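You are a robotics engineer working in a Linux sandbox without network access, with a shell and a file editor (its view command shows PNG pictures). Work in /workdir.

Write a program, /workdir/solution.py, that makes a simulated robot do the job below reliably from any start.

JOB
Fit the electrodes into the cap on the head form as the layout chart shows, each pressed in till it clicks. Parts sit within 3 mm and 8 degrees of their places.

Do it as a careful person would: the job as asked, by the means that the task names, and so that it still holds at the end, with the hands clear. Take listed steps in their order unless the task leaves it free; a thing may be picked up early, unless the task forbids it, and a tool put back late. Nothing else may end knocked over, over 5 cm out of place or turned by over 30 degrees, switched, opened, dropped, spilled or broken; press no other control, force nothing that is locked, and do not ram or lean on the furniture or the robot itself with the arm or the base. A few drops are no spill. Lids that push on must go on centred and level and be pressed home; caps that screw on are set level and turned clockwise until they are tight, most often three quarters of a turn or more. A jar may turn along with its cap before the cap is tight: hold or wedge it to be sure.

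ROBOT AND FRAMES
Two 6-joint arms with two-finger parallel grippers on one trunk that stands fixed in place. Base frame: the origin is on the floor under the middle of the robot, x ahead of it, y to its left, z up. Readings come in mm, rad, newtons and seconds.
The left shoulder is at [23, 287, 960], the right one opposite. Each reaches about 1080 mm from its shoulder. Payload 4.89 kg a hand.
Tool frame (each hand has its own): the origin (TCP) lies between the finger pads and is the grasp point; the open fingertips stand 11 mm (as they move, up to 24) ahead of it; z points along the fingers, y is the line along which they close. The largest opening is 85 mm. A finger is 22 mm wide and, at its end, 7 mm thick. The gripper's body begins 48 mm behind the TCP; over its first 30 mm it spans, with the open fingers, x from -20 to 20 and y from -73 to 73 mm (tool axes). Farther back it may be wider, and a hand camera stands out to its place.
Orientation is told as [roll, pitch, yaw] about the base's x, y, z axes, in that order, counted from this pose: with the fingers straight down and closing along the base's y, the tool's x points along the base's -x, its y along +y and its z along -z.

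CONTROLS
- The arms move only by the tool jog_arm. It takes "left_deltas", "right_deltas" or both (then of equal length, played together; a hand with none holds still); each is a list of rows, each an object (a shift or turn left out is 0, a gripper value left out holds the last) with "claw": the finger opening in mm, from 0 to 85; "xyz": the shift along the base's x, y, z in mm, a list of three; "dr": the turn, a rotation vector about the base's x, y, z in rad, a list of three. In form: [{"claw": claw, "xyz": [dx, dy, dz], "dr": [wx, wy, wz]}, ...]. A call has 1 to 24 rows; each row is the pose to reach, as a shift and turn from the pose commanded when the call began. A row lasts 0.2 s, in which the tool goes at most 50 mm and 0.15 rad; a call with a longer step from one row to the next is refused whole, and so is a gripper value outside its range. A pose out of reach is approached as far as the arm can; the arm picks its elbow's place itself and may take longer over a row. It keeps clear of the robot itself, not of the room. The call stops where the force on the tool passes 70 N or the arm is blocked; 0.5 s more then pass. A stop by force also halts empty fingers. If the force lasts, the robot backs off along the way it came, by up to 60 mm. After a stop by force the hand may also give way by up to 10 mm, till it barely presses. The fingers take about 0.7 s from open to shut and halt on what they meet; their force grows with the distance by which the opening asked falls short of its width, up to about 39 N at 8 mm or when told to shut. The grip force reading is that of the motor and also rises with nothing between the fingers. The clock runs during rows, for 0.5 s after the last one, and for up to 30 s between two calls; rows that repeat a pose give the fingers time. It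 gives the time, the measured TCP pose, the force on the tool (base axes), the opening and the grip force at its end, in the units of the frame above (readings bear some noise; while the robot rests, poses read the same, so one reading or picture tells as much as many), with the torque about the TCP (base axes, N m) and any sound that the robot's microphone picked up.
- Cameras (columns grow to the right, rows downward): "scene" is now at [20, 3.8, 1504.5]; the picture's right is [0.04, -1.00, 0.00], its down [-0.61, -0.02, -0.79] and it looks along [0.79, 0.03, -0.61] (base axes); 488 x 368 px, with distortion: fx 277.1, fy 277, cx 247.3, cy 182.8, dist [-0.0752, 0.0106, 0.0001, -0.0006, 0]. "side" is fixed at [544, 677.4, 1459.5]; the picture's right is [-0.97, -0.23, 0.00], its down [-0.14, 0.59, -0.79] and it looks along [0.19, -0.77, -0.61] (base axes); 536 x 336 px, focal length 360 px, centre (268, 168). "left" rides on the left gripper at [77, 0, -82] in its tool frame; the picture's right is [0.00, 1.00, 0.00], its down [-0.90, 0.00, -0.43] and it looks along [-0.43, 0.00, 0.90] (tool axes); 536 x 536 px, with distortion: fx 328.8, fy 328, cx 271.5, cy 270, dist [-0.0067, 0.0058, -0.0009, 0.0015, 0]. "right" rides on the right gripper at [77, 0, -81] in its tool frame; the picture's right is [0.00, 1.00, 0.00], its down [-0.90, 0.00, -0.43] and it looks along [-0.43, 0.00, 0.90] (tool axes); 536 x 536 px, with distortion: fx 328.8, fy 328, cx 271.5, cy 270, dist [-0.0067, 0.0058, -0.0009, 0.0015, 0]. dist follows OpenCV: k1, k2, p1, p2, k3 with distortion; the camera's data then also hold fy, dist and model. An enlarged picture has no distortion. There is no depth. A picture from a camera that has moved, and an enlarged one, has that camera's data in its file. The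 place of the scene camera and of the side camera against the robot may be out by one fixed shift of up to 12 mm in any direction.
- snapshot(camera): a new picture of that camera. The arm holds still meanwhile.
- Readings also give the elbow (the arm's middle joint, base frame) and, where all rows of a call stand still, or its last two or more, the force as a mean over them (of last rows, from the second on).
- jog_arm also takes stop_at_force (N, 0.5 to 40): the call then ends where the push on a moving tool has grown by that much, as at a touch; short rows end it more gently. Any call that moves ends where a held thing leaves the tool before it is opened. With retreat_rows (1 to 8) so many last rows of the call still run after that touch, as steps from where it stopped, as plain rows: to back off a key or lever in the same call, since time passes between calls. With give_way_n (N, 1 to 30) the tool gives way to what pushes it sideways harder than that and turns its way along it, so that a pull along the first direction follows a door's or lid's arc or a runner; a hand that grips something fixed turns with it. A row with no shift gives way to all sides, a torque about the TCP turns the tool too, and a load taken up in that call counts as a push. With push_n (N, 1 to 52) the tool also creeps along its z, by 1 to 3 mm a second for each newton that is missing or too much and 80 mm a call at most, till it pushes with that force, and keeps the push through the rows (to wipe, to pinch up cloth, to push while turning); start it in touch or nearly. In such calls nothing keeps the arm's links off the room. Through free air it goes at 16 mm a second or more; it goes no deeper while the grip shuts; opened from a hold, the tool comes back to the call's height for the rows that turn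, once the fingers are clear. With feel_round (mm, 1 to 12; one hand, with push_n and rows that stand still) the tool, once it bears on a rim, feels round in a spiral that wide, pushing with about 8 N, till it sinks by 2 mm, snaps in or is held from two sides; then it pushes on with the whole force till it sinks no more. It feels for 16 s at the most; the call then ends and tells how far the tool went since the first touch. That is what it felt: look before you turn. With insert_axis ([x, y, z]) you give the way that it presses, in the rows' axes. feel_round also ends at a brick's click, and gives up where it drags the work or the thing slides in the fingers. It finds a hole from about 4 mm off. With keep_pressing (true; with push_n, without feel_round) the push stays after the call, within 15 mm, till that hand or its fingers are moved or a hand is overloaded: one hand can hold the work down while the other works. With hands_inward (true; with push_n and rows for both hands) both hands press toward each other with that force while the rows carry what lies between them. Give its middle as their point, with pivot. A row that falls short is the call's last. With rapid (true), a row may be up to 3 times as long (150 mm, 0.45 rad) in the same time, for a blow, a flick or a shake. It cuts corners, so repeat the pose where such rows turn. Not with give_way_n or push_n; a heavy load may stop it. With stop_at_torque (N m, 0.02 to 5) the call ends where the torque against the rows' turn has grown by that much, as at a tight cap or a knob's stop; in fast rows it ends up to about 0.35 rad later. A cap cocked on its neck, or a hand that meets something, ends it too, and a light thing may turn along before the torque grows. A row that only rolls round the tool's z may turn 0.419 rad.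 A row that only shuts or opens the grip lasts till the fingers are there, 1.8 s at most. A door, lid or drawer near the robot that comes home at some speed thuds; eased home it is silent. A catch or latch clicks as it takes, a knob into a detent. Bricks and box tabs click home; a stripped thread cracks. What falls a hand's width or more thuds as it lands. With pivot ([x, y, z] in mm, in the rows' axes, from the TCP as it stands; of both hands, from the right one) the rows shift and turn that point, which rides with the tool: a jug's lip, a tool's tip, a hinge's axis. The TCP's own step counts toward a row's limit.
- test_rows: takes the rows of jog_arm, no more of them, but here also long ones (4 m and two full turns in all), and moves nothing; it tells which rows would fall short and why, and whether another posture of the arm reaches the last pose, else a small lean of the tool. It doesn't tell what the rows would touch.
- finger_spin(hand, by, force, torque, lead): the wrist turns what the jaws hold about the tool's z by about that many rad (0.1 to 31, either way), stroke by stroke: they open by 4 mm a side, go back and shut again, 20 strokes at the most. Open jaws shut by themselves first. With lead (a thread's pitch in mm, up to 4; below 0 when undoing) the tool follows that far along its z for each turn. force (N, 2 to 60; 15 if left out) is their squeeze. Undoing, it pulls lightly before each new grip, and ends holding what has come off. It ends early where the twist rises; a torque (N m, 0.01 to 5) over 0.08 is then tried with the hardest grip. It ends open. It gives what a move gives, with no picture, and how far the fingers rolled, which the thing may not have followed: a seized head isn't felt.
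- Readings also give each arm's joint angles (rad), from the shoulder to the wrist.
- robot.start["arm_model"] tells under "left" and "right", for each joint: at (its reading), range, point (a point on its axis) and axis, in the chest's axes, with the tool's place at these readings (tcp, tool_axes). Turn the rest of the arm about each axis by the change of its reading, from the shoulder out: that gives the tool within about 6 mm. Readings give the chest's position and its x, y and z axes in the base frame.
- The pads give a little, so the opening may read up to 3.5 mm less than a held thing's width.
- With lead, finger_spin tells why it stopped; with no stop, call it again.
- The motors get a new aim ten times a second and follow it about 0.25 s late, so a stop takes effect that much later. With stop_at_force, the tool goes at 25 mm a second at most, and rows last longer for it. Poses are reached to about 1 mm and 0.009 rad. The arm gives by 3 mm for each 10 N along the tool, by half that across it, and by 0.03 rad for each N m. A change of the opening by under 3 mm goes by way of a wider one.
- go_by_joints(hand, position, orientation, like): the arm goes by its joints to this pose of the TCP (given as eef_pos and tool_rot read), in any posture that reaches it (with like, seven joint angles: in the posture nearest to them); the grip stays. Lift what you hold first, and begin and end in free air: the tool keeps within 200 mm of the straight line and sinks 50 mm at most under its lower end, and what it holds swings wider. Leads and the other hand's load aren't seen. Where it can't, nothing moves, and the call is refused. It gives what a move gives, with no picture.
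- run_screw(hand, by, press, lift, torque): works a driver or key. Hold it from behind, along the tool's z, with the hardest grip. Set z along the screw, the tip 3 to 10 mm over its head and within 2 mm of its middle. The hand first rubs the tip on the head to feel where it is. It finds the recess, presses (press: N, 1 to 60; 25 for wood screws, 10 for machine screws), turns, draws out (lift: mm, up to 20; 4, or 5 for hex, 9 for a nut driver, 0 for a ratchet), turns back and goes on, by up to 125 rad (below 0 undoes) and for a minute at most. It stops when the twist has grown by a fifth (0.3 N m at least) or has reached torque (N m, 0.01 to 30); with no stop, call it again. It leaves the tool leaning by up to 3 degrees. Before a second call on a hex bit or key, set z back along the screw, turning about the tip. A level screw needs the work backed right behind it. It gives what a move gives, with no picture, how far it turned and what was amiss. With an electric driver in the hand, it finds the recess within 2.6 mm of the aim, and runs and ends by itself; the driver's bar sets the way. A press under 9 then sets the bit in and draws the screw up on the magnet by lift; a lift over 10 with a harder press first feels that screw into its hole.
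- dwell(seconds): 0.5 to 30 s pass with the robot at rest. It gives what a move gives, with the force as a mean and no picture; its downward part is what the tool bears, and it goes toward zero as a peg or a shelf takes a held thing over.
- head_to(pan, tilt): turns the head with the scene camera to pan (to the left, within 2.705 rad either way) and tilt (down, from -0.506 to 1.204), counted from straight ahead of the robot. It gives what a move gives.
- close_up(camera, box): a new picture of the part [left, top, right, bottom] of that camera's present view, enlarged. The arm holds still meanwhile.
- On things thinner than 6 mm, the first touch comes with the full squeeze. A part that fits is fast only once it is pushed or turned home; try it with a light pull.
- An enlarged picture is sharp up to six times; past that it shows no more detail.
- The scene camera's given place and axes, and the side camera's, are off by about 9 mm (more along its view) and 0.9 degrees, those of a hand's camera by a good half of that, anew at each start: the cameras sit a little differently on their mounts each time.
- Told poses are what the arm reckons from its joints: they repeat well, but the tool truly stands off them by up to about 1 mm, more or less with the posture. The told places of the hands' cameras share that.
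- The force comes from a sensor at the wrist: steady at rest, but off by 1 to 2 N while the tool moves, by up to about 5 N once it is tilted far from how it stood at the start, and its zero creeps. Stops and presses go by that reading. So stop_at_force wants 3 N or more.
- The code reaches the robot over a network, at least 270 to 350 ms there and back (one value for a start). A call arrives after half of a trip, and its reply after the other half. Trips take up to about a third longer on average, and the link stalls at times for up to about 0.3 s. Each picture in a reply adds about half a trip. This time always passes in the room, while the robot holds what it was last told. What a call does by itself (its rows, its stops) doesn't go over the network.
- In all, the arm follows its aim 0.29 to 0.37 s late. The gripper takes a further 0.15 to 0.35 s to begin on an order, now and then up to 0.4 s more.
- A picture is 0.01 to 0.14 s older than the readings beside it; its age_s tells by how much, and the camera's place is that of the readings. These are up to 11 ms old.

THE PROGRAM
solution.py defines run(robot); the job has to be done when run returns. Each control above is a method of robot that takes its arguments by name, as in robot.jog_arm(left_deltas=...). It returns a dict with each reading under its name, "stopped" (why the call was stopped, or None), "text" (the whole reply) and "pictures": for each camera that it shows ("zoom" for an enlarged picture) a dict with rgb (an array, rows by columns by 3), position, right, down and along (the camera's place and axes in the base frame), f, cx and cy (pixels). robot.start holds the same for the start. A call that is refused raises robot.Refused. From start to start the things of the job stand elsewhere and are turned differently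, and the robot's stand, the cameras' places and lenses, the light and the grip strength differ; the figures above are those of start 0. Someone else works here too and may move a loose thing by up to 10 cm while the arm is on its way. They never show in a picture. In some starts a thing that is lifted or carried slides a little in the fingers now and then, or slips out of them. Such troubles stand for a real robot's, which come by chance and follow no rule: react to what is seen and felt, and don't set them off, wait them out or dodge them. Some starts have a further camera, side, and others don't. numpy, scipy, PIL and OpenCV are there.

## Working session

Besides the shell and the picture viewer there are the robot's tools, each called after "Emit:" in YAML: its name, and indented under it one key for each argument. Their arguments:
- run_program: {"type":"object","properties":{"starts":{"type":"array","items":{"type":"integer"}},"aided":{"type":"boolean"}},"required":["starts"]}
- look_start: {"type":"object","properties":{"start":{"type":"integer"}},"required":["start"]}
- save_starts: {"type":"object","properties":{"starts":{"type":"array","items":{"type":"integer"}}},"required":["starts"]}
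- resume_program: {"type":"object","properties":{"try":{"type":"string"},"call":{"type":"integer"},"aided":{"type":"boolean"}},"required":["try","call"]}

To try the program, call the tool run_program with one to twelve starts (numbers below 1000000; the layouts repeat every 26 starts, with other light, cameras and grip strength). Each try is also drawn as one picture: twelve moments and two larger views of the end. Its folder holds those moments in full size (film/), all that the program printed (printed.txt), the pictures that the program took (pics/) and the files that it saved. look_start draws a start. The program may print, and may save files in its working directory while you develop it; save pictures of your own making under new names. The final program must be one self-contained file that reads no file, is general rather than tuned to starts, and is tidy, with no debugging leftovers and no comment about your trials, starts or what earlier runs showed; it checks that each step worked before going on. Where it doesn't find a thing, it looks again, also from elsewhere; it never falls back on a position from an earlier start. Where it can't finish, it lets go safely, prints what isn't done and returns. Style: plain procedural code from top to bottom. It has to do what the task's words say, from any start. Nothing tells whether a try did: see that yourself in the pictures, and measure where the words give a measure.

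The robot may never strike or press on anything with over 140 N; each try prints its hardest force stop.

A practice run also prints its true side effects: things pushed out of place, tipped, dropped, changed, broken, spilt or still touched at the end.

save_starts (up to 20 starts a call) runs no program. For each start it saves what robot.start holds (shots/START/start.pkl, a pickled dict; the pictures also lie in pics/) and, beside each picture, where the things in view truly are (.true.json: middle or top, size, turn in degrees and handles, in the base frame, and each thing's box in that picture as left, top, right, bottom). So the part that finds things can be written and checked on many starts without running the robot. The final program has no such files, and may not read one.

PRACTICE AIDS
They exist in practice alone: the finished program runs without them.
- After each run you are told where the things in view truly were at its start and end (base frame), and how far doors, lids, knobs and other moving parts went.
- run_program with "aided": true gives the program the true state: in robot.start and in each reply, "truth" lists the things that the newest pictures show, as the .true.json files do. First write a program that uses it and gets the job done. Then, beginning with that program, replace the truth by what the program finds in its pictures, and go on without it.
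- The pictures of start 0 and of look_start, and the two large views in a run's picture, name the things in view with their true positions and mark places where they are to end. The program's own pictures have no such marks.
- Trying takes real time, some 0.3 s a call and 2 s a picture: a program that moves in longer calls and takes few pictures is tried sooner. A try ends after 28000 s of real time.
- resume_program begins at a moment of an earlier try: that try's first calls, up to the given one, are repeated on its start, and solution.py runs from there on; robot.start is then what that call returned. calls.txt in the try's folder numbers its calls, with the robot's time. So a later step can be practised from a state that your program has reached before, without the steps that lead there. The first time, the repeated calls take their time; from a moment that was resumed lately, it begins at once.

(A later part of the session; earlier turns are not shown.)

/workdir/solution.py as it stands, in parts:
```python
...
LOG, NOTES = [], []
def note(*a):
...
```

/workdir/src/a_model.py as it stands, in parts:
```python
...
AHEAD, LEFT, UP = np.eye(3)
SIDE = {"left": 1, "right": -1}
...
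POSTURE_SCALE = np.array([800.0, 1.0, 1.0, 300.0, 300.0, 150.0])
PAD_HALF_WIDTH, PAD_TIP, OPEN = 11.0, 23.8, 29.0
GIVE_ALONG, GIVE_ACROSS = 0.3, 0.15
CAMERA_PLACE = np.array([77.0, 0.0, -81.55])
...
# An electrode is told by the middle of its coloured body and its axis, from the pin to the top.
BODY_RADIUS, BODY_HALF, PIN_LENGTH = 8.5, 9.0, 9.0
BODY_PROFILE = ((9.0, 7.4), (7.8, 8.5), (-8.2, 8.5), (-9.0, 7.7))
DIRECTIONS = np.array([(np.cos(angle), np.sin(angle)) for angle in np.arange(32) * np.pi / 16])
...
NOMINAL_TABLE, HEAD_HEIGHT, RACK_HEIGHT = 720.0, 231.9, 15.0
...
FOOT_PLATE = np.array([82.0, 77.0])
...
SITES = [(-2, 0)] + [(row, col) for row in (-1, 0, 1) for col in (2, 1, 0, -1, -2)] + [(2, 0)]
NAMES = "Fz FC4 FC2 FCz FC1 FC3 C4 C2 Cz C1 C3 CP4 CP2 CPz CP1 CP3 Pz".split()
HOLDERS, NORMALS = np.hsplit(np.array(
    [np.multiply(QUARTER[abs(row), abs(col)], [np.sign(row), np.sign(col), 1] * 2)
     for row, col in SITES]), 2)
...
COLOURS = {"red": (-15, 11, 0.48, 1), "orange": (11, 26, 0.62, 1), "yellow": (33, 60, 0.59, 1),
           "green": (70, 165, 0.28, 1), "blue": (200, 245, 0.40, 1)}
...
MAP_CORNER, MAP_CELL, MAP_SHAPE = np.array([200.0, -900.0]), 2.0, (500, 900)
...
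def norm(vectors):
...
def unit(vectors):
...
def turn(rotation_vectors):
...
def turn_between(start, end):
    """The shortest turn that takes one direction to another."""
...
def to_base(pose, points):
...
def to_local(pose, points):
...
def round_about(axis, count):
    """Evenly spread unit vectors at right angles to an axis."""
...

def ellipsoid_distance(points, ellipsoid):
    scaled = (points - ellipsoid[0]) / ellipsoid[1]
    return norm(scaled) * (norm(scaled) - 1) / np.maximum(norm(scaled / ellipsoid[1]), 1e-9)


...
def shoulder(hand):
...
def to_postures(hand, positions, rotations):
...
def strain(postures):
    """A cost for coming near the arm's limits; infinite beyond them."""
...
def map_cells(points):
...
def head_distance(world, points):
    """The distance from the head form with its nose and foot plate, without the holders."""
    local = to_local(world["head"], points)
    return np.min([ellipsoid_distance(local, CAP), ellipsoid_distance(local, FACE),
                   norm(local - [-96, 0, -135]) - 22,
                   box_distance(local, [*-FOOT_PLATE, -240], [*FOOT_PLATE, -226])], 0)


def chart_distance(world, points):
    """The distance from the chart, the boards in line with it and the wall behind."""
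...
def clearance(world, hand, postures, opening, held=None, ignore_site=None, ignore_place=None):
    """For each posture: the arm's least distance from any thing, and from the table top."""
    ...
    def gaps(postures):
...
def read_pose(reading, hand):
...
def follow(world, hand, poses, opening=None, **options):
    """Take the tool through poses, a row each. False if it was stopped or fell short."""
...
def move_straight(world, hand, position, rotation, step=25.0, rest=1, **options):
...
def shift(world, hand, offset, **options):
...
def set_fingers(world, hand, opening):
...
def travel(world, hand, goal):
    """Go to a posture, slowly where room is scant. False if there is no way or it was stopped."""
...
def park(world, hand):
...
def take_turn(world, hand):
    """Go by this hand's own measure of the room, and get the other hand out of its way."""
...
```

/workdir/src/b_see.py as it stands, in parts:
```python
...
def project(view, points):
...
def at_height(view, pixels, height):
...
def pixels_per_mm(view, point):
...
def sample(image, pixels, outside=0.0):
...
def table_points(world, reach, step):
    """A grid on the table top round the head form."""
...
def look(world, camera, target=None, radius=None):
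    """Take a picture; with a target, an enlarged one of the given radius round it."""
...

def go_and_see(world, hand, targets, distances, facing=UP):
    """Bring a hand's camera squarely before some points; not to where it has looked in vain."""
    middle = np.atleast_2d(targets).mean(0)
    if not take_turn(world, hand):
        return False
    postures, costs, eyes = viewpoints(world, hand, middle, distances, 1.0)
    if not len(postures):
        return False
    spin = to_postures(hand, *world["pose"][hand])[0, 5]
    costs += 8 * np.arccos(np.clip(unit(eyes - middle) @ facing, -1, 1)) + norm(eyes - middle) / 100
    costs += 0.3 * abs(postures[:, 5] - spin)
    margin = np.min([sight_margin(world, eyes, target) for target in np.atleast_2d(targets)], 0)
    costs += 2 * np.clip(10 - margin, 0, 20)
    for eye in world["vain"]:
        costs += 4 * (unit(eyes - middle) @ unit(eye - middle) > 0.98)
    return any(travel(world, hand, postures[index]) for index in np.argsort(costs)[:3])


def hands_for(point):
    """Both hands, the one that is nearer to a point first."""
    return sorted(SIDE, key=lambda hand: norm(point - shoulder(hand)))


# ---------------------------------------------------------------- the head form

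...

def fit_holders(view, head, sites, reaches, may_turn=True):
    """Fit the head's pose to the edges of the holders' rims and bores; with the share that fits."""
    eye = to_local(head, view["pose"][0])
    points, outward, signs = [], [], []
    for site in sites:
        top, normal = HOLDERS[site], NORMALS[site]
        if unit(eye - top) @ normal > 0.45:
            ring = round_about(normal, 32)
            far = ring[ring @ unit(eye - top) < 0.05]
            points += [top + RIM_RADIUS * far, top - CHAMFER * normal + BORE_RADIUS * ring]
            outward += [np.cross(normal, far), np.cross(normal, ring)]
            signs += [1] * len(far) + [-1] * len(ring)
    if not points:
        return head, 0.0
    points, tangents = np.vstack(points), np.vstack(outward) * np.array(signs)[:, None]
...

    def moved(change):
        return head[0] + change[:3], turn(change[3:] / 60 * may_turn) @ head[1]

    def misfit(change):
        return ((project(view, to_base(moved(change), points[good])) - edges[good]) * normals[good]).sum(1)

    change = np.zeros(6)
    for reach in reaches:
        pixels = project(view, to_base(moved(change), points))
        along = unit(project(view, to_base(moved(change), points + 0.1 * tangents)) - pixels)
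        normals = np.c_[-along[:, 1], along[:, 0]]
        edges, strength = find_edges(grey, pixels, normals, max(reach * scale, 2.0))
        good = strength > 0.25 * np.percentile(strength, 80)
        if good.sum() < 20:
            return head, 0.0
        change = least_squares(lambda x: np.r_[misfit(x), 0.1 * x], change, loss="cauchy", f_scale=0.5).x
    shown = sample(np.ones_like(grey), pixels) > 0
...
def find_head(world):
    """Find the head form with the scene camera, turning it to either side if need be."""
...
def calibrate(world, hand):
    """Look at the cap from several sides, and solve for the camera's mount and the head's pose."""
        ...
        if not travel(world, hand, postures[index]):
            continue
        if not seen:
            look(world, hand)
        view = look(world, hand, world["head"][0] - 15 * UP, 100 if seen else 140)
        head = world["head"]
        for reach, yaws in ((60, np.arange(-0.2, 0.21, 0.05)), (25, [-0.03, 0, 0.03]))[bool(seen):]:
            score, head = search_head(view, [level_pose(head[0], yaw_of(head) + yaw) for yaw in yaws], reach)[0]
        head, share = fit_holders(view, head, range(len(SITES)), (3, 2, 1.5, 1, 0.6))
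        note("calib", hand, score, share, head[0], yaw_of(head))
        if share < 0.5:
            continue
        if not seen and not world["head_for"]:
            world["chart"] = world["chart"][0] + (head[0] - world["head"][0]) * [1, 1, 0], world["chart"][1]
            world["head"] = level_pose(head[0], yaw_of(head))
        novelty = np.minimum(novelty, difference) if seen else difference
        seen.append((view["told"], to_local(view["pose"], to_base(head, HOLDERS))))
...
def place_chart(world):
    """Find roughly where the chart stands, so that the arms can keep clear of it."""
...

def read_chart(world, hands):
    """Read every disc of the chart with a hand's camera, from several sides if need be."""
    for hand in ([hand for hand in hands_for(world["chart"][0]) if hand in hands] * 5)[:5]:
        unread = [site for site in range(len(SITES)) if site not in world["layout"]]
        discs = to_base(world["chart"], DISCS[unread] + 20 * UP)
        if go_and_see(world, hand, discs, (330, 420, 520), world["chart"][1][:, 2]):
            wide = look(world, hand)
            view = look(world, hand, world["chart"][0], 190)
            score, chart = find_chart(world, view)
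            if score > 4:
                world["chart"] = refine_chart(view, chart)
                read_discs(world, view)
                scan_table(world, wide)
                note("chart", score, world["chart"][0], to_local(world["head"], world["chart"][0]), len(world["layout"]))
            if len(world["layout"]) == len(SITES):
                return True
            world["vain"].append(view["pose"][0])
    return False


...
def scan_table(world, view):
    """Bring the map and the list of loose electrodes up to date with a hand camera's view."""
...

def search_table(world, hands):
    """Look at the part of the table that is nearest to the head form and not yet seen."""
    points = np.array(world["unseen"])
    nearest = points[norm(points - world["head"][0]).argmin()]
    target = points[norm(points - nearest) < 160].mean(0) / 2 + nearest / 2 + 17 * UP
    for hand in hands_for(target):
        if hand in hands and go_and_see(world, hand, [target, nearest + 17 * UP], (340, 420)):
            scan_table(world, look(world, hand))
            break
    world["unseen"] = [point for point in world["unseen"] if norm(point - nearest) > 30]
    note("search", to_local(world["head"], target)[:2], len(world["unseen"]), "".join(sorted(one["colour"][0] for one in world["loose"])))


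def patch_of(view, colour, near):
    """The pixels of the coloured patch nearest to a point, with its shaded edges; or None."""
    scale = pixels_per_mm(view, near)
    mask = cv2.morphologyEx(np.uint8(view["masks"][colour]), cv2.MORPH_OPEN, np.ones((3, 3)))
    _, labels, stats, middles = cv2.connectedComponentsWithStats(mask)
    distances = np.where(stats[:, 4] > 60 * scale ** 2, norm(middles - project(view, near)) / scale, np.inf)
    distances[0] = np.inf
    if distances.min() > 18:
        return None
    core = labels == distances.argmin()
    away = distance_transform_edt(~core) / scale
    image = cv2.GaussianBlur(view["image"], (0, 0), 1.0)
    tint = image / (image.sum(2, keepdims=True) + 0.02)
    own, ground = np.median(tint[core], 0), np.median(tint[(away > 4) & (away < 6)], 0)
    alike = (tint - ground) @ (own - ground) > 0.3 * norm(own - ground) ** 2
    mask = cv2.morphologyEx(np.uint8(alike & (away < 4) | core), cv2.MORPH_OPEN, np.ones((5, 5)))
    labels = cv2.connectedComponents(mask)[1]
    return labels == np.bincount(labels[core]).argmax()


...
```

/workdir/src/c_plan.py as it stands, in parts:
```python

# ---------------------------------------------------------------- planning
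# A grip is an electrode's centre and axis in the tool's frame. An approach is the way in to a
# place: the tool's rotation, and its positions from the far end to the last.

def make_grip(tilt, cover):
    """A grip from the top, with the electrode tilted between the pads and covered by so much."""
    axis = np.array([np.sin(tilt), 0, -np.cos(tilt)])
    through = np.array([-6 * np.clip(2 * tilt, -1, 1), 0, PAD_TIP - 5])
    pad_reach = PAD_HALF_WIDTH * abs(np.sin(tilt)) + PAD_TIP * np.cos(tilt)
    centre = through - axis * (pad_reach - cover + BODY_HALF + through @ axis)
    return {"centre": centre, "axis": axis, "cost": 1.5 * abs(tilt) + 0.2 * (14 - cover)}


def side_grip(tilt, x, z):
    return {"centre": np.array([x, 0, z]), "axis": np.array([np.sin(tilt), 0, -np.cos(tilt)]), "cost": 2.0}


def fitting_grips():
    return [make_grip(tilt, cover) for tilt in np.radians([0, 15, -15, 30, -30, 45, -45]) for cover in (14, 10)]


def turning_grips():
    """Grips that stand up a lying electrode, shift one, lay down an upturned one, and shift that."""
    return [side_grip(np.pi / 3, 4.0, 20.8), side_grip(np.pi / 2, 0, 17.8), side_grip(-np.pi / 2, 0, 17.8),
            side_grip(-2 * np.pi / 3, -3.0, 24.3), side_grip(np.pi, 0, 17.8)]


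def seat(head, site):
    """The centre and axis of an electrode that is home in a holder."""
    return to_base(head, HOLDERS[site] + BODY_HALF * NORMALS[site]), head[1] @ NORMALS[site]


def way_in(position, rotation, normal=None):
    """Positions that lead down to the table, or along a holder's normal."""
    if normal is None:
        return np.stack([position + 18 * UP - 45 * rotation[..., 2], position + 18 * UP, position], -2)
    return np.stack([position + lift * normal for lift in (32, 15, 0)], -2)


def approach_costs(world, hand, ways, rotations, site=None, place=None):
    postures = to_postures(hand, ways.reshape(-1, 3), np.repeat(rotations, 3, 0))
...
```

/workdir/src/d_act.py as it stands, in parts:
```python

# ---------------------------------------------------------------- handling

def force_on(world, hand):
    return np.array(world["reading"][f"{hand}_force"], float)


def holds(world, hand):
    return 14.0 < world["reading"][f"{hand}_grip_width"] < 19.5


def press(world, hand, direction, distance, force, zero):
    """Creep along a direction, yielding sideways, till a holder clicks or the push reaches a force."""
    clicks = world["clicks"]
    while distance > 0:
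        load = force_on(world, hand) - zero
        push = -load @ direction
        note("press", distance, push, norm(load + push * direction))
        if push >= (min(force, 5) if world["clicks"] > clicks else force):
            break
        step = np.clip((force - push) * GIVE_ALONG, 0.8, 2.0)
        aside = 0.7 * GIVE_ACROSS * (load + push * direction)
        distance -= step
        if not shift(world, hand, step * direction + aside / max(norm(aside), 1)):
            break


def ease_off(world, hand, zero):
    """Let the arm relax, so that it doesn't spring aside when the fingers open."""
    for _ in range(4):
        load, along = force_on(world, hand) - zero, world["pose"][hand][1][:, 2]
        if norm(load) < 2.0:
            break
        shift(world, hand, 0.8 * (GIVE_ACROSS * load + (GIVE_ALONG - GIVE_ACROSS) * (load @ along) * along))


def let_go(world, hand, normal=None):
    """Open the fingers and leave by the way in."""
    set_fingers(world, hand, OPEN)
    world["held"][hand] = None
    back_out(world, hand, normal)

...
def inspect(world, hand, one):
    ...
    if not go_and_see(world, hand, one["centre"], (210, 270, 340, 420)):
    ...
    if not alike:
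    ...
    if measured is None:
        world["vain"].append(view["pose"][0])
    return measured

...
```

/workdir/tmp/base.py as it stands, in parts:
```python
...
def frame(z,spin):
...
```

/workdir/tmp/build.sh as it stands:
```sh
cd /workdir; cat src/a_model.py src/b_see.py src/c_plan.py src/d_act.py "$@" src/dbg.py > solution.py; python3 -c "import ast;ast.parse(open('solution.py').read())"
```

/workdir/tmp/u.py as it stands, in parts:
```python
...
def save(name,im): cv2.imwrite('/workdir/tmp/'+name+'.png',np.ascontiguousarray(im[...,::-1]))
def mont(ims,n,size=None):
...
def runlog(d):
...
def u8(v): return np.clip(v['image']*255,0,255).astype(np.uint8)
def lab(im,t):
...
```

```bash
cd /workdir && cp -r src tmp/src_009 && cat > tmp/ed.py <<'E'
def sub(path, old, new):
    s=open(path).read(); assert s.count(old)==1,(path,old[:60],s.count(old)); open(path,'w').write(s.replace(old,new))
def block(path, start, end, new):
    s=open(path).read(); i=s.index(start); j=s.index(end,i) if end else len(s); open(path,'w').write(s[:i]+new+s[j:])
A,B,C,D='src/a_model.py','src/b_see.py','src/c_plan.py','src/d_act.py'
E
python3 - <<'E'
import sys; sys.path.insert(0,'tmp')
from ed import *
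sub(A,'PAD_HALF_WIDTH, PAD_TIP, OPEN = 11.0, 23.8, 29.0','PAD_HALF_WIDTH, PAD_TIP, OPEN, WIDE_OPEN = 11.0, 23.8, 29.0, 40.0')
sub(A,'BODY_RADIUS, BODY_HALF, PIN_LENGTH = 8.5, 9.0, 9.0','BODY_RADIUS, BODY_HALF, PIN_RADIUS, PIN_LENGTH = 8.5, 9.0, 4.5, 9.0')
sub(A,'[*FOOT_PLATE, -226]','[*FOOT_PLATE, -224]')
sub(A,'''def ellipsoid_distance(''','''def rest_height(axis):
    """How high an electrode's centre is above its lowest point."""
    level = norm(axis[:2])
    return max(BODY_HALF * abs(axis[2]) + BODY_RADIUS * level, (BODY_HALF + PIN_LENGTH) * axis[2] + PIN_RADIUS * level)


def ellipsoid_distance(''')
sub(B,'''def go_and_see(world, hand, targets, distances, facing=UP):
    """Bring a hand's camera squarely before some points; not to where it has looked in vain."""''','''def go_and_see(world, hand, targets, distances, facing=UP, earlier=()):
    """Bring a hand's camera squarely before some points, but well away from its earlier places."""''')
sub(B,'''    for eye in world["vain"]:
        costs += 4 * (unit(eyes - middle) @ unit(eye - middle) > 0.98)''','''    for eye in earlier:
        costs += 80 * np.maximum(unit(eyes - middle) @ unit(eye - middle) - 0.85, 0)''')
sub(B,'def fit_holders(view, head, sites, reaches, may_turn=True):','def fit_holders(view, head):')
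sub(B,'''    for site in sites:
        top, normal = HOLDERS[site], NORMALS[site]
        if unit(eye - top) @ normal > 0.45:''','''    for top, normal in zip(HOLDERS, NORMALS):
        if unit(eye - top) @ normal > 0.45:''')
sub(B,' / 60 * may_turn)',' / 60)')
sub(B,'    for reach in reaches:\n','    for reach in (3, 2, 1.5, 1, 0.6):\n')
sub(B,'fit_holders(view, head, range(len(SITES)), (3, 2, 1.5, 1, 0.6))','fit_holders(view, head)')
sub(B,'''def read_chart(world, hands):
    """Read every disc of the chart with a hand's camera, from several sides if need be."""
    for hand in ([hand for hand in hands_for(world["chart"][0]) if hand in hands] * 5)[:5]:''','''def read_chart(world):
    """Read every disc of the chart with a hand's camera, from several sides if need be."""
    earlier = []
    for hand in (hands_for(world, world["chart"][0]) * 6)[:6]:''')
sub(B,'world["chart"][1][:, 2]):','world["chart"][1][:, 2], earlier):')
sub(B,'world["vain"].append(view["pose"][0])','earlier.append(view["pose"][0])')
block(B,'def hands_for(','# ---------------------------------------------------------------- the head form','''def hands_for(world, point):
    """The calibrated hands, the one that is nearer to a point first."""
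    return sorted(world["head_for"], key=lambda hand: norm(point - shoulder(hand)))


''')
sub(B,'def search_table(world, hands):','def search_table(world):')
sub(B,'''    for hand in hands_for(target):
        if hand in hands and go_and_see(''','''    for hand in hands_for(world, target):
        if go_and_see(''')
block(B,'def patch_of(',None,'''def sight(view, colour, near):
    """A view with the patch of a colour that is nearest to a point, and its outline; or None."""
    scale = pixels_per_mm(view, near)
    mask = cv2.morphologyEx(np.uint8(view["masks"][colour]), cv2.MORPH_OPEN, np.ones((3, 3)))
    _, labels, stats, middles = cv2.connectedComponentsWithStats(mask)
    distances = np.where(stats[:, 4] > 60 * scale ** 2, norm(middles - project(view, near)) / scale, np.inf)
    distances[0] = np.inf
    if distances.min() > 18:
        return None
    core = labels == distances.argmin()
    away = distance_transform_edt(~core) / scale
    image = cv2.GaussianBlur(view["image"], (0, 0), 1.0)
    tint = image / (image.sum(2, keepdims=True) + 0.02)
    own, ground = np.median(tint[core], 0), np.median(tint[(away > 4) & (away < 6)], 0)
    shaded = ((tint - ground) @ (own - ground) > 0.3 * norm(own - ground) ** 2) & (away < 4)
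    labels = cv2.connectedComponents(cv2.morphologyEx(np.uint8(core | shaded), cv2.MORPH_OPEN, np.ones((5, 5))))[1]
    patch = labels == np.bincount(labels[core]).argmax()
    return {**view, "patch": patch, "outline": (np.argwhere(patch)[:, ::-1] @ DIRECTIONS.T).max(0) + 0.3}


def outline_errors(seen, centre, axis):
    """How far, in mm, an electrode at some pose would reach past an outline in each direction."""
    ring = round_about(axis, 40)
    points = np.vstack([centre + along * axis + radius * ring for along, radius in BODY_PROFILE])
    return ((project(seen, points) @ DIRECTIONS.T).max(0) - seen["outline"]) / pixels_per_mm(seen, centre)


def fit_pose(sightings, centre, axis, level=False):
    """The misfit, centre and axis that match some outlines best; if level, at the same height and tilt."""
    freedom = np.array([1, 1, 0, 0, 0, 0.1] if level else [1, 1, 1, 0.1, 0.1, 0.1])

    def pose(change):
        return centre + (change * freedom)[:3], turn((change * freedom)[3:]) @ axis

    def errors(change):
        return np.concatenate([change / 300] + [outline_errors(seen, *pose(change)) for seen in sightings])

    result = least_squares(errors, np.zeros(6), loss="soft_l1", f_scale=0.1, max_nfev=60)
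    return np.minimum(abs(result.fun[6:]), 1).mean(), *pose(result.x)


def pin_evidence(seen, centre, axis):
    """How much a view tells for the pin being at the lower end of an axis, and not at the upper."""
    toward = unit(seen["pose"][0] - centre)
    if abs(axis @ toward) > 0.55:
        facing = np.sign(axis @ toward)
        face = centre + facing * BODY_HALF * axis + 2.5 * round_about(axis, 8)
        return facing * (2 * sample(seen["patch"], project(seen, face)).mean() - 1)
    contrasts = []
    for way in (-axis, axis):
        points = (centre + np.linspace(14.5, 17, 4)[:, None, None] * way
                  + np.linspace(-7, 7, 29)[:, None] * unit(np.cross(axis, toward)))
        profile = np.stack([sample(seen["image"][..., channel], project(seen, points)).mean(0)
                            for channel in range(3)], -1)
        contrasts.append(norm(profile[2:] - profile[:-2]).sum() / max(profile.mean(), 0.01))
    return (contrasts[0] - contrasts[1]) / max(sum(contrasts), 0.01)


def middle_of(seen, height):
    return at_height(seen, 2 * seen["outline"] @ DIRECTIONS / len(DIRECTIONS), height)


def measure_standing(world, seen):
    """The centre and axis of an electrode that plainly stands on the table; else None."""
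    error, centre, axis = fit_pose([seen], middle_of(seen, world["table"] + rest_height(UP)), UP, True)
    note("standing", error, centre, pin_evidence(seen, centre, axis))
    return (centre, axis) if error < 0.2 and pin_evidence(seen, centre, axis) > 0 else None


def measure_anyhow(world, sightings):
    """The centre and axis of an electrode that rests in any way, from two views; or None."""
    start = middle_of(sightings[0], world["table"] + 15)
    error, centre, axis = min((fit_pose(sightings, start, axis) for axis in (UP, *round_about(UP, 8)[:4])),
                              key=lambda fit: fit[0])
    note("anyhow", error, centre - world["table"] * UP, axis, [round(float(pin_evidence(seen, centre, axis)), 2) for seen in sightings])
    if sum(pin_evidence(seen, centre, axis) for seen in sightings) < 0:
        axis = -axis
    if abs(axis[2]) > 0.96:
        axis = np.sign(axis[2]) * UP
    elif abs(axis[2]) < 0.2:
        axis = unit(axis * [1, 1, 0])
    if centre[2] < world["table"] + rest_height(axis) + 3:
        centre = middle_of(sightings[0], world["table"] + rest_height(axis))
        _, centre, axis = fit_pose(sightings[:1], centre, axis, True)
    return (centre, axis) if error < 0.5 else None


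def measure_slide(world, hand):
    """How far the held electrode has slid across the line of sight, in the tool's frame."""
    held, tool = world["held"][hand], world["pose"][hand]
    centre = to_base(tool, held["centre"])
    seen = sight(look(world, hand, centre, 35), held["colour"], centre)
    if seen is None:
        return np.zeros(3)
    errors = outline_errors(seen, centre, tool[1] @ held["axis"])
    upper, lower = (np.median(errors[side * DIRECTIONS[:, 1] > 0.9]) for side in (-1, 1))
    note("slide", upper, -lower)
    return np.median([0, upper, -lower]) * unit(np.cross(held["centre"] - CAMERA_PLACE, LEFT))
''')
open(C,'w').write('''

# ---------------------------------------------------------------- planning
# A grip is an electrode's centre and axis in the tool's frame, with the fingers' opening before it.

def grip_at(tilt, centre, cost, opening=OPEN):
    return {"centre": np.array(centre, float), "axis": np.array([np.sin(tilt), 0, -np.cos(tilt)]),
            "cost": cost, "opening": opening}


def top_grip(degrees, cover, opening=OPEN):
    """A grip from the top, with the electrode tilted between the pads and covered by so much."""
    tilt = np.radians(degrees)
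    axis = np.array([np.sin(tilt), 0, -np.cos(tilt)])
    through = np.array([-6 * np.clip(2 * tilt, -1, 1), 0, PAD_TIP - 5])
    pad_reach = PAD_HALF_WIDTH * abs(np.sin(tilt)) + PAD_TIP * np.cos(tilt)
    centre = through - axis * (pad_reach - cover + BODY_HALF + through @ axis)
    return grip_at(tilt, centre, 1.5 * abs(tilt) + 0.2 * (14 - cover), opening)


FITTING_GRIPS = [top_grip(tilt, cover) for tilt in (0, 15, -15, 30, -30, 45, -45) for cover in (14, 10)]
ROUGH_GRIPS = [top_grip(tilt, 14.5, WIDE_OPEN) for tilt in (0, 15, -15, 30, -30, 40, -40, 55, -55)]
RAISING_GRIP = grip_at(np.pi / 3, (4.0, 0, 20.8), 2.0)
TOPPLING_GRIP = grip_at(-2 * np.pi / 3, (-3.0, 0, 24.3), 2.0)
SHUT_FINGERS = grip_at(0.0, (0, 0, PAD_TIP + BODY_HALF), 0.0)


def seat(head, site):
    """The centre and axis of an electrode that is home in a holder."""
    return to_base(head, HOLDERS[site] + BODY_HALF * NORMALS[site]), head[1] @ NORMALS[site]


def way_in(position, rotation, normal=None):
    """Three positions of the tool that lead down to the table, or along a holder's normal."""
    if normal is None:
        above = position + np.interp(-rotation[..., 2:, 2], (0.55, 0.7), (5, 18)) * UP
        return np.stack([above - 45 * rotation[..., 2], above, position], -2)
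    return np.stack([position + lift * normal for lift in (32, 15, 0)], -2)


def way_costs(world, hand, ways, rotations, opening, site=None, place=None):
    """The cost of each way in; infinite where the arm can't reach or would touch something."""
    postures = to_postures(hand, ways.reshape(-1, 3), np.repeat(rotations, 3, 0))
    costs = strain(postures).reshape(-1, 3).max(1)
    usable = np.isfinite(costs)
    if usable.any():
        things, table = (gaps.reshape(-1, 3).min(1) for gaps in clearance(
            world, hand, postures[np.repeat(usable, 3)], opening, None, site, place))
        costs[usable] += np.where((things > 0.5) & (table > 0), 3 * np.exp(-np.maximum(things, 0) / 4), np.inf)
    return costs


def approaches(world, hand, grips, centre, axis, site=None):
    """For each grip, the cost and the tool's rotation of the best way in to an electrode's pose."""
    sideways = round_about(axis, 36)
    frames = np.stack([np.cross(sideways, axis), sideways, np.broadcast_to(axis, sideways.shape)], 2)
    rotations = np.array([frames @ np.array([np.cross(LEFT, grip["axis"]), LEFT, grip["axis"]]) for grip in grips])
    positions = np.array([centre - turned @ grip["centre"] for turned, grip in zip(rotations, grips)])
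    ways = way_in(positions, rotations, None if site is None else axis)
    costs = way_costs(world, hand, ways, rotations.reshape(-1, 3, 3), grips[0]["opening"], site, centre)
    costs = costs.reshape(len(grips), -1)
    return costs.min(1), rotations[np.arange(len(grips)), costs.argmin(1)]


def open_sites(world, colour=None):
    return [site for site, wanted in world["layout"].items()
            if wanted and site not in world["fitted"] and colour in (None, wanted)]


def holder_costs(world, colour):
    """For each hand and open holder of a colour, the cost of going there with each fitting grip."""
    return {(hand, site): approaches(world, hand, FITTING_GRIPS, *seat(head, site), site)[0]
            for hand, head in world["head_for"].items() for site in open_sites(world, colour)}


def cheapest(plans):
    return min((plan for plan in plans if np.isfinite(plan["cost"])), key=lambda plan: plan["cost"], default=None)


def plan_fitting(world, centre, axis, to_holders):
    """The best way to take a standing electrode straight to a holder, or None."""
    picks = {hand: approaches(world, hand, FITTING_GRIPS, centre, axis) for hand in world["head_for"]}
    return cheapest({"cost": pick + fit + grip["cost"] + 0.4 * (hand != world["active"]), "hand": hand,
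                     "grip": grip, "rotation": rotation, "site": site}
                    for (hand, site), fits in to_holders.items()
                    for grip, pick, rotation, fit in zip(FITTING_GRIPS, *picks[hand], fits))


def free_spots(world, near):
    """Places on the table with room for an electrode and the fingers, the best first."""
    spots = table_points(world, 500, 45)
    room = np.min([world["room"][map_cells(spots)], head_distance(world, spots + 130 * UP) - 35,
                   chart_distance(world, spots) - 35]
                  + [norm(spots[:, :2] - one["centre"][:2]) - 15 for one in world["loose"]], 0)
    spots, room = spots[room > 35], room[room > 35]
    return spots[np.argsort(norm(spots - near) + norm(spots - [600, 0, near[2]]) - 4 * np.minimum(room, 80))][:25]


def plan_transfer(world, centre, axis, grips, new_axes, height, to_holders=None):
    """A way to set an electrode down on a free spot, from where it can go on to a holder; or None."""
    picks = [{"cost": cost + grip["cost"], "hand": hand, "grip": grip, "rotation": rotation}
             for hand in world["head_for"]
             for grip, cost, rotation in zip(grips, *approaches(world, hand, grips, centre, axis))
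             if np.isfinite(cost)]
    for spot in free_spots(world, centre) + height * UP if picks else []:
        plan = cheapest({**pick, "rest": (spot, new_axis), "cost": pick["cost"]
                         + approaches(world, pick["hand"], [pick["grip"]], spot, new_axis)[0][0]}
                        for pick in picks for new_axis in new_axes)
        if plan and (to_holders is None or plan_fitting(world, spot, UP, to_holders)):
            return plan
    return None


def plan_move(world, one, to_holders, last_resort):
    """What to do with an electrode: fit it, stand it up, lay it down or just get it into the open."""
    centre, axis = one["centre"], one["axis"]
    plan = plan_fitting(world, centre, axis, to_holders) if axis[2] > 0.5 else None
    if plan is None and axis[2] > -0.5:
        plan = plan_transfer(world, centre, axis, FITTING_GRIPS + [RAISING_GRIP], [UP], rest_height(UP), to_holders)
    if plan is None and axis[2] <= -0.5:
        plan = plan_transfer(world, centre, axis, [TOPPLING_GRIP], round_about(UP, 8), BODY_RADIUS)
    if plan is None and last_resort:
        plan = plan_transfer(world, centre, UP, ROUGH_GRIPS, [UP], rest_height(axis))
    return plan
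''')
open(D,'w').write('''

# ---------------------------------------------------------------- handling

def force_on(world, hand):
    return np.array(world["reading"][f"{hand}_force"], float)


def holds(world, hand, grip):
    """Whether the shut fingers stand as far apart as an electrode in this grip would keep them."""
    return 14.0 < world["reading"][f"{hand}_grip_width"] < grip["opening"] - 9.5


def press(world, hand, direction, distance, force, zero):
    """Creep along a direction, yielding sideways, till a holder clicks or the push reaches a force."""
    clicks = world["clicks"]
    while distance > 0:
        load = force_on(world, hand) - zero
        push = -load @ direction
        note("press", distance, push, norm(load + push * direction))
        if push >= (min(force, 5) if world["clicks"] > clicks else force):
            break
        step = np.clip((force - push) * GIVE_ALONG, 1.0, 2.0)
        aside = 0.7 * GIVE_ACROSS * (load + push * direction)
        distance -= step
        if not shift(world, hand, step * direction + aside / max(norm(aside), 1)):
            break


def ease_off(world, hand, zero):
    """Let the arm relax, so that it doesn't spring aside when the fingers open."""
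    for _ in range(4):
        load, along = force_on(world, hand) - zero, world["pose"][hand][1][:, 2]
        if norm(load) < 2.0:
            break
        shift(world, hand, 0.8 * (GIVE_ACROSS * load + (GIVE_ALONG - GIVE_ACROSS) * (load @ along) * along))


def back_out(world, hand, normal=None):
    position, rotation = world["pose"][hand]
    far, middle, _ = way_in(position, rotation, normal)
    stops = ((position + middle) / 2, middle, (middle + far) / 2, far, far)
    return follow(world, hand, [(stop, rotation) for stop in stops])


def let_go(world, hand, grip, normal=None):
    """Open the fingers and leave by the way in."""
    set_fingers(world, hand, grip["opening"])
    world["held"][hand] = None
    back_out(world, hand, normal)


def go_before(world, hand, position, rotation, normal=None):
    """Travel to the far end of the way in to a pose."""
    return travel(world, hand, to_postures(hand, way_in(position, rotation, normal)[0], rotation)[0])


def forget_table(world):
    """Something has moved: all of the table may have to be looked at again, the foot plate too."""
    plate = to_base(world["head"], round_about(UP, 12) * [68, 60, 0] - HEAD_HEIGHT * UP)
    world["unseen"] = [*plate, *table_points(world, 650, 50)]


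def inspect(world, hand, one, tries):
    """Measure how an electrode rests, from above and if in doubt from a second side; or None."""
    distances = (210, 270, 340, 420)
    facing = unit(UP + 0.3 * min(tries, 1) * round_about(UP, 5)[2 * tries % 5])
    if not go_and_see(world, hand, one["centre"], distances, facing):
        return None
    scan_table(world, look(world, hand))
    alike = [new for new in world["loose"] if new["colour"] == one["colour"]]
    centre = min((new["centre"] for new in alike), key=lambda new: norm(new - one["centre"]), default=None)
    if centre is None or norm(centre - one["centre"]) > 30:
        forget_table(world)
        return None
    first = sight(look(world, hand, centre, 40), one["colour"], centre)
    pose = measure_standing(world, first) if first and not tries else None
    if first and not pose and go_and_see(world, hand, centre, distances, UP, [first["pose"][0]]):
        second = sight(look(world, hand, centre, 40), one["colour"], centre)
        pose = second and measure_anyhow(world, [first, second])
    return pose and {"colour": one["colour"], "centre": pose[0], "axis": pose[1]}


def pick(world, one, plan):
    """Grip an electrode and lift it. False, with the fingers open and clear, if that fails."""
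    hand, grip, rotation = plan["hand"], plan["grip"], plan["rotation"]
    position = one["centre"] - rotation @ grip["centre"]
    if not take_turn(world, hand):
        return False
    if world["opening"][hand] != grip["opening"]:
        set_fingers(world, hand, grip["opening"])
    if not go_before(world, hand, position, rotation):
        return False
    view = look(world, hand, one["centre"], 55)
    scan_table(world, view)
    seen = sight(view, one["colour"], one["centre"])
    note("before", seen and outline_errors(seen, one["centre"], one["axis"])[::8])
    if seen is None or np.median(abs(outline_errors(seen, one["centre"], one["axis"]))) > 1.5:
        scan_table(world, look(world, hand))
        forget_table(world)
        return False
    way = way_in(position, rotation)
    if not np.isfinite(way_costs(world, hand, way, rotation[None], grip["opening"], None, one["centre"])[0]):
        return False
    if all(move_straight(world, hand, stop, rotation, step=step, stop_at_force=8)
           for stop, step in zip(way[1:], (5, 3))):
        tool = read_pose(world["reading"], hand)
        set_fingers(world, hand, 0)
        note("gripped", world["reading"][f"{hand}_grip_width"], force_on(world, hand), to_local(tool, one["centre"]) - grip["centre"])
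        if holds(world, hand, grip):
            world["loose"] = [other for other in world["loose"] if norm(other["centre"] - one["centre"]) > 15]
            world["held"][hand] = {**grip, "colour": one["colour"],
                                   "centre": to_local(tool, one["centre"]) * [1, 0, 1],
                                   "axis": unit(rotation @ grip["axis"] @ tool[1] * [1, 0, 1])}
            back_out(world, hand)
            return True
    let_go(world, hand, grip)
    return False


def bring(world, hand, centre, axis, site=None):
    """Carry the held electrode before a place. False if there is no way or it was lost on it."""
    held = world["held"][hand]
    costs, rotations = approaches(world, hand, [held], centre, axis, site)
    position = centre - rotations[0] @ held["centre"]
    return (np.isfinite(costs[0]) and go_before(world, hand, position, rotations[0], None if site is None else axis)
            and holds(world, hand, held))


def aligned(world, hand, centre, axis):
    """The tool's pose, turned as little as may be, that has the held electrode at a pose."""
    held, rotation = world["held"][hand], world["pose"][hand][1]
    rotation = turn_between(rotation @ held["axis"], axis) @ rotation
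    return centre - rotation @ held["centre"], rotation


def set_down(world, hand, centre, axis):
    """Lower the held electrode till it touches the table, and let go. True if it is down."""
    held = world["held"][hand]
    if not bring(world, hand, centre, axis):
        return False
    position, rotation = aligned(world, hand, centre, axis)
    if not move_straight(world, hand, position + 18 * UP, rotation, step=12, rest=2):
        back_out(world, hand)
        return False
    zero = force_on(world, hand)
    if move_straight(world, hand, position + 3 * UP, rotation, step=2, stop_at_force=4):
        press(world, hand, -UP, 6, 1.5, zero)
    ease_off(world, hand, zero)
    let_go(world, hand, held)
    world["loose"].append({"colour": held["colour"], "centre": centre, "axis": UP})
    return True


def insert(world, hand, site):
    """Press the held electrode into a holder till it clicks, and let go. False if it didn't click."""
    held, (centre, normal) = world["held"][hand], seat(world["head"], site)
    if not bring(world, hand, centre, normal, site):
        return False
    slide = measure_slide(world, hand)
    if norm(slide) > 0.7:
        held["centre"] = held["centre"] + slide
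    if norm(slide) > 4:
        return False
    position, rotation = aligned(world, hand, centre, normal)
    zero, clicks = force_on(world, hand), world["clicks"]
    if move_straight(world, hand, position + 9 * normal, rotation, step=3, stop_at_force=6):
        press(world, hand, -normal, 17, 16, zero)
    if world["clicks"] <= clicks and holds(world, hand, held):
        ease_off(world, hand, zero)
        follow(world, hand, [world["pose"][hand]] * 3, push_n=16, feel_round=5, insert_axis=(-normal).tolist())
        note("feel", world["reading"]["text"].split("head pan")[-1])
        world["pose"][hand] = read_pose(world["reading"], hand)
    note("short", (read_pose(world["reading"], hand)[0] - position) @ normal, world["clicks"] - clicks)
    if world["clicks"] <= clicks:
        back_out(world, hand, normal)
        return False
    ease_off(world, hand, zero + 4 * normal)
    let_go(world, hand, held, normal)
    world["fitted"].append(site)
    return True


def deliver(world, one, plan):
    """Take the held electrode where the plan says; failing that, back to where it came from."""
    hand, held = plan["hand"], world["held"][plan["hand"]]
    for attempt in range(5):
        if not holds(world, hand, held):
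            note("LOST")
            world["held"][hand] = None
            set_fingers(world, hand, OPEN)
            forget_table(world)
            return False
        if attempt == 0:
            if insert(world, hand, plan["site"]) if "site" in plan else set_down(world, hand, *plan["rest"]):
                return True
        elif set_down(world, hand, one["centre"], plan["rotation"] @ plan["grip"]["axis"]):
            return False
    shift(world, hand, (world["table"] - world["pose"][hand][0][2]) * UP, step=5, stop_at_force=5)
    let_go(world, hand, held)
    forget_table(world)
    return False


def handle(world, one, tries):
    """Take one loose electrode a step further: into its holder, or to a better place."""
    to_holders = holder_costs(world, one["colour"])
    guess = plan_fitting(world, one["centre"], UP, to_holders)
    one = inspect(world, guess["hand"] if guess else hands_for(world, one["centre"])[0], one, tries)
    plan = one and plan_move(world, one, to_holders, tries > 0)
    note("PLAN", one and one["colour"], plan and (plan["hand"], round(np.degrees(np.arctan2(plan["grip"]["axis"][0], -plan["grip"]["axis"][2]))), plan["grip"]["opening"], round(float(plan["cost"]), 1), NAMES[plan["site"]] if "site" in plan else plan["rest"][0].round().tolist()))
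    return bool(plan) and pick(world, one, plan) and deliver(world, one, plan)


def press_home(world, site):
    """Press on a fitted electrode's top with shut fingers."""
    ways = [(*approaches(world, hand, [SHUT_FINGERS], *seat(head, site), site), hand)
            for hand, head in world["head_for"].items()]
    costs, rotations, hand = min(ways, key=lambda way: way[0][0])
    centre, normal = seat(world["head_for"][hand], site)
    position = centre - rotations[0] @ SHUT_FINGERS["centre"]
    if np.isfinite(costs[0]) and take_turn(world, hand) and go_before(world, hand, position, rotations[0], normal):
        set_fingers(world, hand, 0)
        zero = force_on(world, hand)
        move_straight(world, hand, position + 6 * normal, rotations[0], step=3, stop_at_force=5)
        press(world, hand, -normal, 14, 16, zero)
        back_out(world, hand, normal)
        set_fingers(world, hand, OPEN)


def check_cap(world):
    """Look at the cap, and strike off any holder that doesn't show its electrode."""
    hand = world["active"]
    if not go_and_see(world, hand, world["head"][0] + 45 * UP, (250, 320)):
        return
    look(world, hand)
    view = look(world, hand, world["head"][0], 120)
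    for site in list(world["fitted"]):
        centre, normal = seat(world["head"], site)
        spots = project(view, centre + 4 * normal + 5 * round_about(normal, 12))
        note("check", NAMES[site], sample(view["masks"][world["layout"][site]], spots).mean())
        if sample(view["masks"][world["layout"][site]], spots).mean() < 0.4:
            world["fitted"].remove(site)
            forget_table(world)


# ---------------------------------------------------------------- the job

def new_world(robot):
    cameras = ("scene", *SIDE)
    return {"robot": robot, "reading": robot.start, "clicks": 0, "active": "left",
            "pose": {hand: read_pose(robot.start, hand) for hand in SIDE},
            "opening": dict.fromkeys(SIDE, 85.0), "held": dict.fromkeys(SIDE),
            "mount": {camera: np.zeros(6) for camera in cameras},
            "gain": {camera: np.ones(3, np.float32) for camera in cameras}, "wide": {},
            "table": NOMINAL_TABLE, "head": None, "head_for": {}, "chart": None,
            "free": np.zeros(MAP_SHAPE, bool), "room": np.zeros(MAP_SHAPE), "unseen": [],
            "layout": {}, "fitted": [], "loose": []}


def get_ready(world):
    """Find the head form, calibrate the hands and read the chart. Tells what is amiss, if anything."""
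    for hand in SIDE:
        park(world, hand)
        set_fingers(world, hand, OPEN)
    if not find_head(world):
        return "the head form was not found"
    if not place_chart(world):
        return "the layout chart was not found"
    for hand in ("right", "left") * 2:
        if hand not in world["head_for"]:
            calibrate(world, hand)
    if not world["head_for"]:
        return "no hand could measure the cap's holders"
    if not read_chart(world):
        return "the layout chart could not be read"
    return None


def fit_all(world):
    """Handle the electrodes from left to right, those that have given trouble last; seek missing ones."""
    failures, searches = [], 0
    forget_table(world)
    for _ in range(150):
        if not open_sites(world):
            check_cap(world)
            if not open_sites(world):
                break
        wanted = [one for one in world["loose"] if open_sites(world, one["colour"])]
        tries = [sum(norm(one["centre"] - place) < 20 for place in failures) for one in wanted]
        missing = any(len(open_sites(world, colour)) > sum(one["colour"] == colour for one in wanted)
                      for colour in COLOURS)
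        if wanted and min(tries) < (2 if missing and world["unseen"] else 5):
            index = np.argmin([5000 * count - one["centre"][1] for count, one in zip(tries, wanted)])
            if not handle(world, wanted[index], tries[index]):
                failures.append(wanted[index]["centre"])
        elif world["unseen"]:
            search_table(world)
        elif searches < 1:
            searches += 1
            forget_table(world)
        else:
            break
    for site in world["fitted"][::-1]:
        if world["clicks"] < len(world["fitted"]):
            press_home(world, site)


def run(robot):
    world = new_world(robot)
    trouble = get_ready(world)
    if trouble is None:
        fit_all(world)
    for hand in SIDE:
        park(world, hand)
    if trouble:
        print(f"Not done: {trouble}.")
    for site in open_sites(world):
        print(f"Not done: no {world['layout'][site]} electrode is in {NAMES[site]}.")
    silent = len(world["fitted"]) - world["clicks"]
    if silent > 0:
        print(f"Not sure: {silent} of the fitted electrodes were not heard to click.")
    elif not (trouble or open_sites(world)):
        print(f"All {len(world['fitted'])} electrodes are fitted and have clicked.")
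''')
E
sh tmp/build.sh; cat > tmp/t9.py <<'E'
import sys; sys.path.insert(0,'tmp'); sys.path.insert(0,'.')
from u import *
import solution as S, itertools, time
np.set_printoptions(precision=2,suppress=True,linewidth=200)
def test(d,col,c,ids):
    L,P=runlog(d); V={i:view(S,P,i) for i in ids}
    for a,b in itertools.combinations(ids,2):
        w=V[a][0]; s=[S.sight(V[i][1],col,np.array(c,float)) for i in (a,b)]
        ang=np.degrees(np.arccos(S.unit(s[0]['pose'][0]-c)@S.unit(s[1]['pose'][0]-c)))
        t=time.time(); r=S.measure_anyhow(w,s); print(a,b,'%.0f'%ang,S.NOTES[-1],r,'%.1fs'%(time.time()-t))
    for i in ids: S.measure_standing(V[i][0],S.sight(V[i][1],col,np.array(c,float))); print(S.NOTES[-1])
test('runs/009_start28','yellow',[707,-25,736],[226,381,480,483,486])
test('runs/009_start28','blue',[679,14,728],[161,164,167])
test('runs/009_start33','red',[697,-236,738],[294,298,302])
E
python3 tmp/t9.py
```

```text
226 381 15 0 anyhow 0.42 [705.62,-26.5 , 15.01] [-0.72,-0.68,-0.12] [-0.72, -0.64] (array([705.62, -26.5 , 734.87]), array([0.73, 0.69, 0.  ])) 0.1s
226 480 18 0 anyhow 0.55 [704.03,-25.19, 20.14] [-0.81,-0.57, 0.14] [-0.6, -0.82] None 0.1s
226 483 33 0 anyhow 0.45 [704.55,-25.88, 18.96] [-0.78,-0.61, 0.11] [-0.64, -0.51] (array([704.55, -25.88, 738.83]), array([ 0.79,  0.61, -0.  ])) 0.1s
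226 486 24 0 anyhow 0.54 [704.33,-24.16, 19.51] [-0.77,-0.64,-0.01] [-0.59, -0.82] None 0.1s
381 480 32 0 anyhow 0.42 [705.64,-24.99, 17.55] [-0.74,-0.67,-0.01] [-0.75, -0.81] (array([705.64, -24.99, 737.41]), array([0.74, 0.67, 0.  ])) 0.1s
381 483 48 0 anyhow 0.44 [705.88,-25.06, 17.3 ] [0.73,0.68,0.07] [0.71, 0.72] (array([705.88, -25.06, 737.16]), array([0.73, 0.68, 0.  ])) 0.2s
381 486 30 0 anyhow 0.38 [705.75,-24.46, 17.59] [-0.67,-0.73,-0.11] [-0.77, -0.72] (array([705.75, -24.46, 737.45]), array([0.68, 0.73, 0.  ])) 0.2s
480 483 18 0 anyhow 0.66 [703.17,-24.89, 18.44] [-0.91,-0.4 , 0.07] [-0.32, 0.25] None 0.1s
480 486 17 0 anyhow 0.33 [706.25,-24.94, 16.07] [-0.74,-0.67, 0.  ] [-0.84, -0.75] (array([706.25, -24.94, 736.32]), array([ 0.74,  0.67, -0.  ])) 0.2s
483 486 32 0 anyhow 0.34 [706.43,-24.93, 15.86] [-0.74,-0.67,-0.  ] [-0.74, -0.77] (array([706.43, -24.93, 736.11]), array([0.74, 0.67, 0.  ])) 0.1s
0 standing 0.87 [704.07,-25.84,737.86] 1.
0 standing 0.86 [705.36,-24.85,737.86] 1.
0 standing 0.85 [702.98,-24.85,738.25] 1.
0 standing 0.83 [703.19,-25.47,738.25] 1.
0 standing 0.67 [705.09,-23.63,738.25] 1.
161 164 41 0 anyhow 0.22 [678.6 , 14.46,  7.59] [-1.  , 0.09, 0.02] [0.85, 0.9] (array([678.89,  15.25, 728.36]), array([-0.99,  0.1 ,  0.  ])) 0.2s
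161 167 81 0 anyhow 0.22 [679.07, 14.72,  8.08] [ 1.  ,-0.09, 0.  ] [-0.82, -1.0] (array([678.9 ,  15.25, 728.36]), array([-0.99,  0.1 ,  0.  ])) 0.2s
164 167 52 0 anyhow 0.14 [678.71, 14.61,  8.12] [-1.  , 0.09,-0.03] [0.87, 1.0] (array([678.71,  14.48, 728.36]), array([-1.  ,  0.08,  0.  ])) 0.1s
0 standing 0.78 [683.59, 22.05,737.86] 0.75
0 standing 0.82 [678.75, 15.26,737.86] 1.
0 standing 0.64 [667.86, 15.42,737.86] 1.
294 298 25 0 anyhow 0.23 [ 696.56,-236.24,  19.43] [-0.  , 0.03, 1.  ] [1.0, 1.0] (array([ 696.54, -235.84,  738.07]), array([0., 0., 1.])) 0.1s
294 302 1 0 anyhow 0.19 [ 696.51,-236.04,  21.56] [ 0.06,-0.01, 1.  ] [1.0, 1.0] (array([ 696.51, -236.04,  741.63]), array([0., 0., 1.])) 0.3s
298 302 26 0 anyhow 0.11 [ 697.05,-236.59,  18.17] [-0.01, 0.02, 1.  ] [1.0, 1.0] (array([ 697.12, -236.68,  738.17]), array([0., 0., 1.])) 0.1s
0 standing 0.15 [ 696.54,-235.84, 738.07] 1.
0 standing 0.07 [ 697.12,-236.68, 738.17] 1.
0 standing 0.11 [ 696.98,-236.35, 738.17] 1.
```

```bash
cd /workdir && cat > tmp/t10.py <<'E'
import sys; sys.path.insert(0,'tmp'); sys.path.insert(0,'.')
from u import *
import solution as S
ims=[]
def add(d,col,c,ids):
    L,P=runlog(d)
    for i in ids:
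        w,v=view(S,P,i); s=S.sight(v,col,np.array(c,float)); im=np.ascontiguousarray(u8(v))
        for m,k in ((v['masks'][col],(255,0,255)),(s['patch'],(0,255,0))):
            cs,_=cv2.findContours(np.uint8(m),cv2.RETR_LIST,cv2.CHAIN_APPROX_NONE); cv2.drawContours(im,cs,-1,k,1)
        p=S.project(v,np.array(c,float)).astype(int); r=int(22*S.pixels_per_mm(v,np.array(c,float)))
        im=np.pad(im,((r,r),(r,r),(0,0)))[p[1]:p[1]+2*r,p[0]:p[0]+2*r]
        ims.append(lab(cv2.resize(im,(400,400)),i))
add('runs/009_start28','yellow',[707,-25,736],[226,381,480,483,486])
add('runs/009_start28','blue',[679,14,728],[161,164,167])
save('a',mont(ims,4))
E
python3 tmp/t10.py
```

```text
(no output)
```

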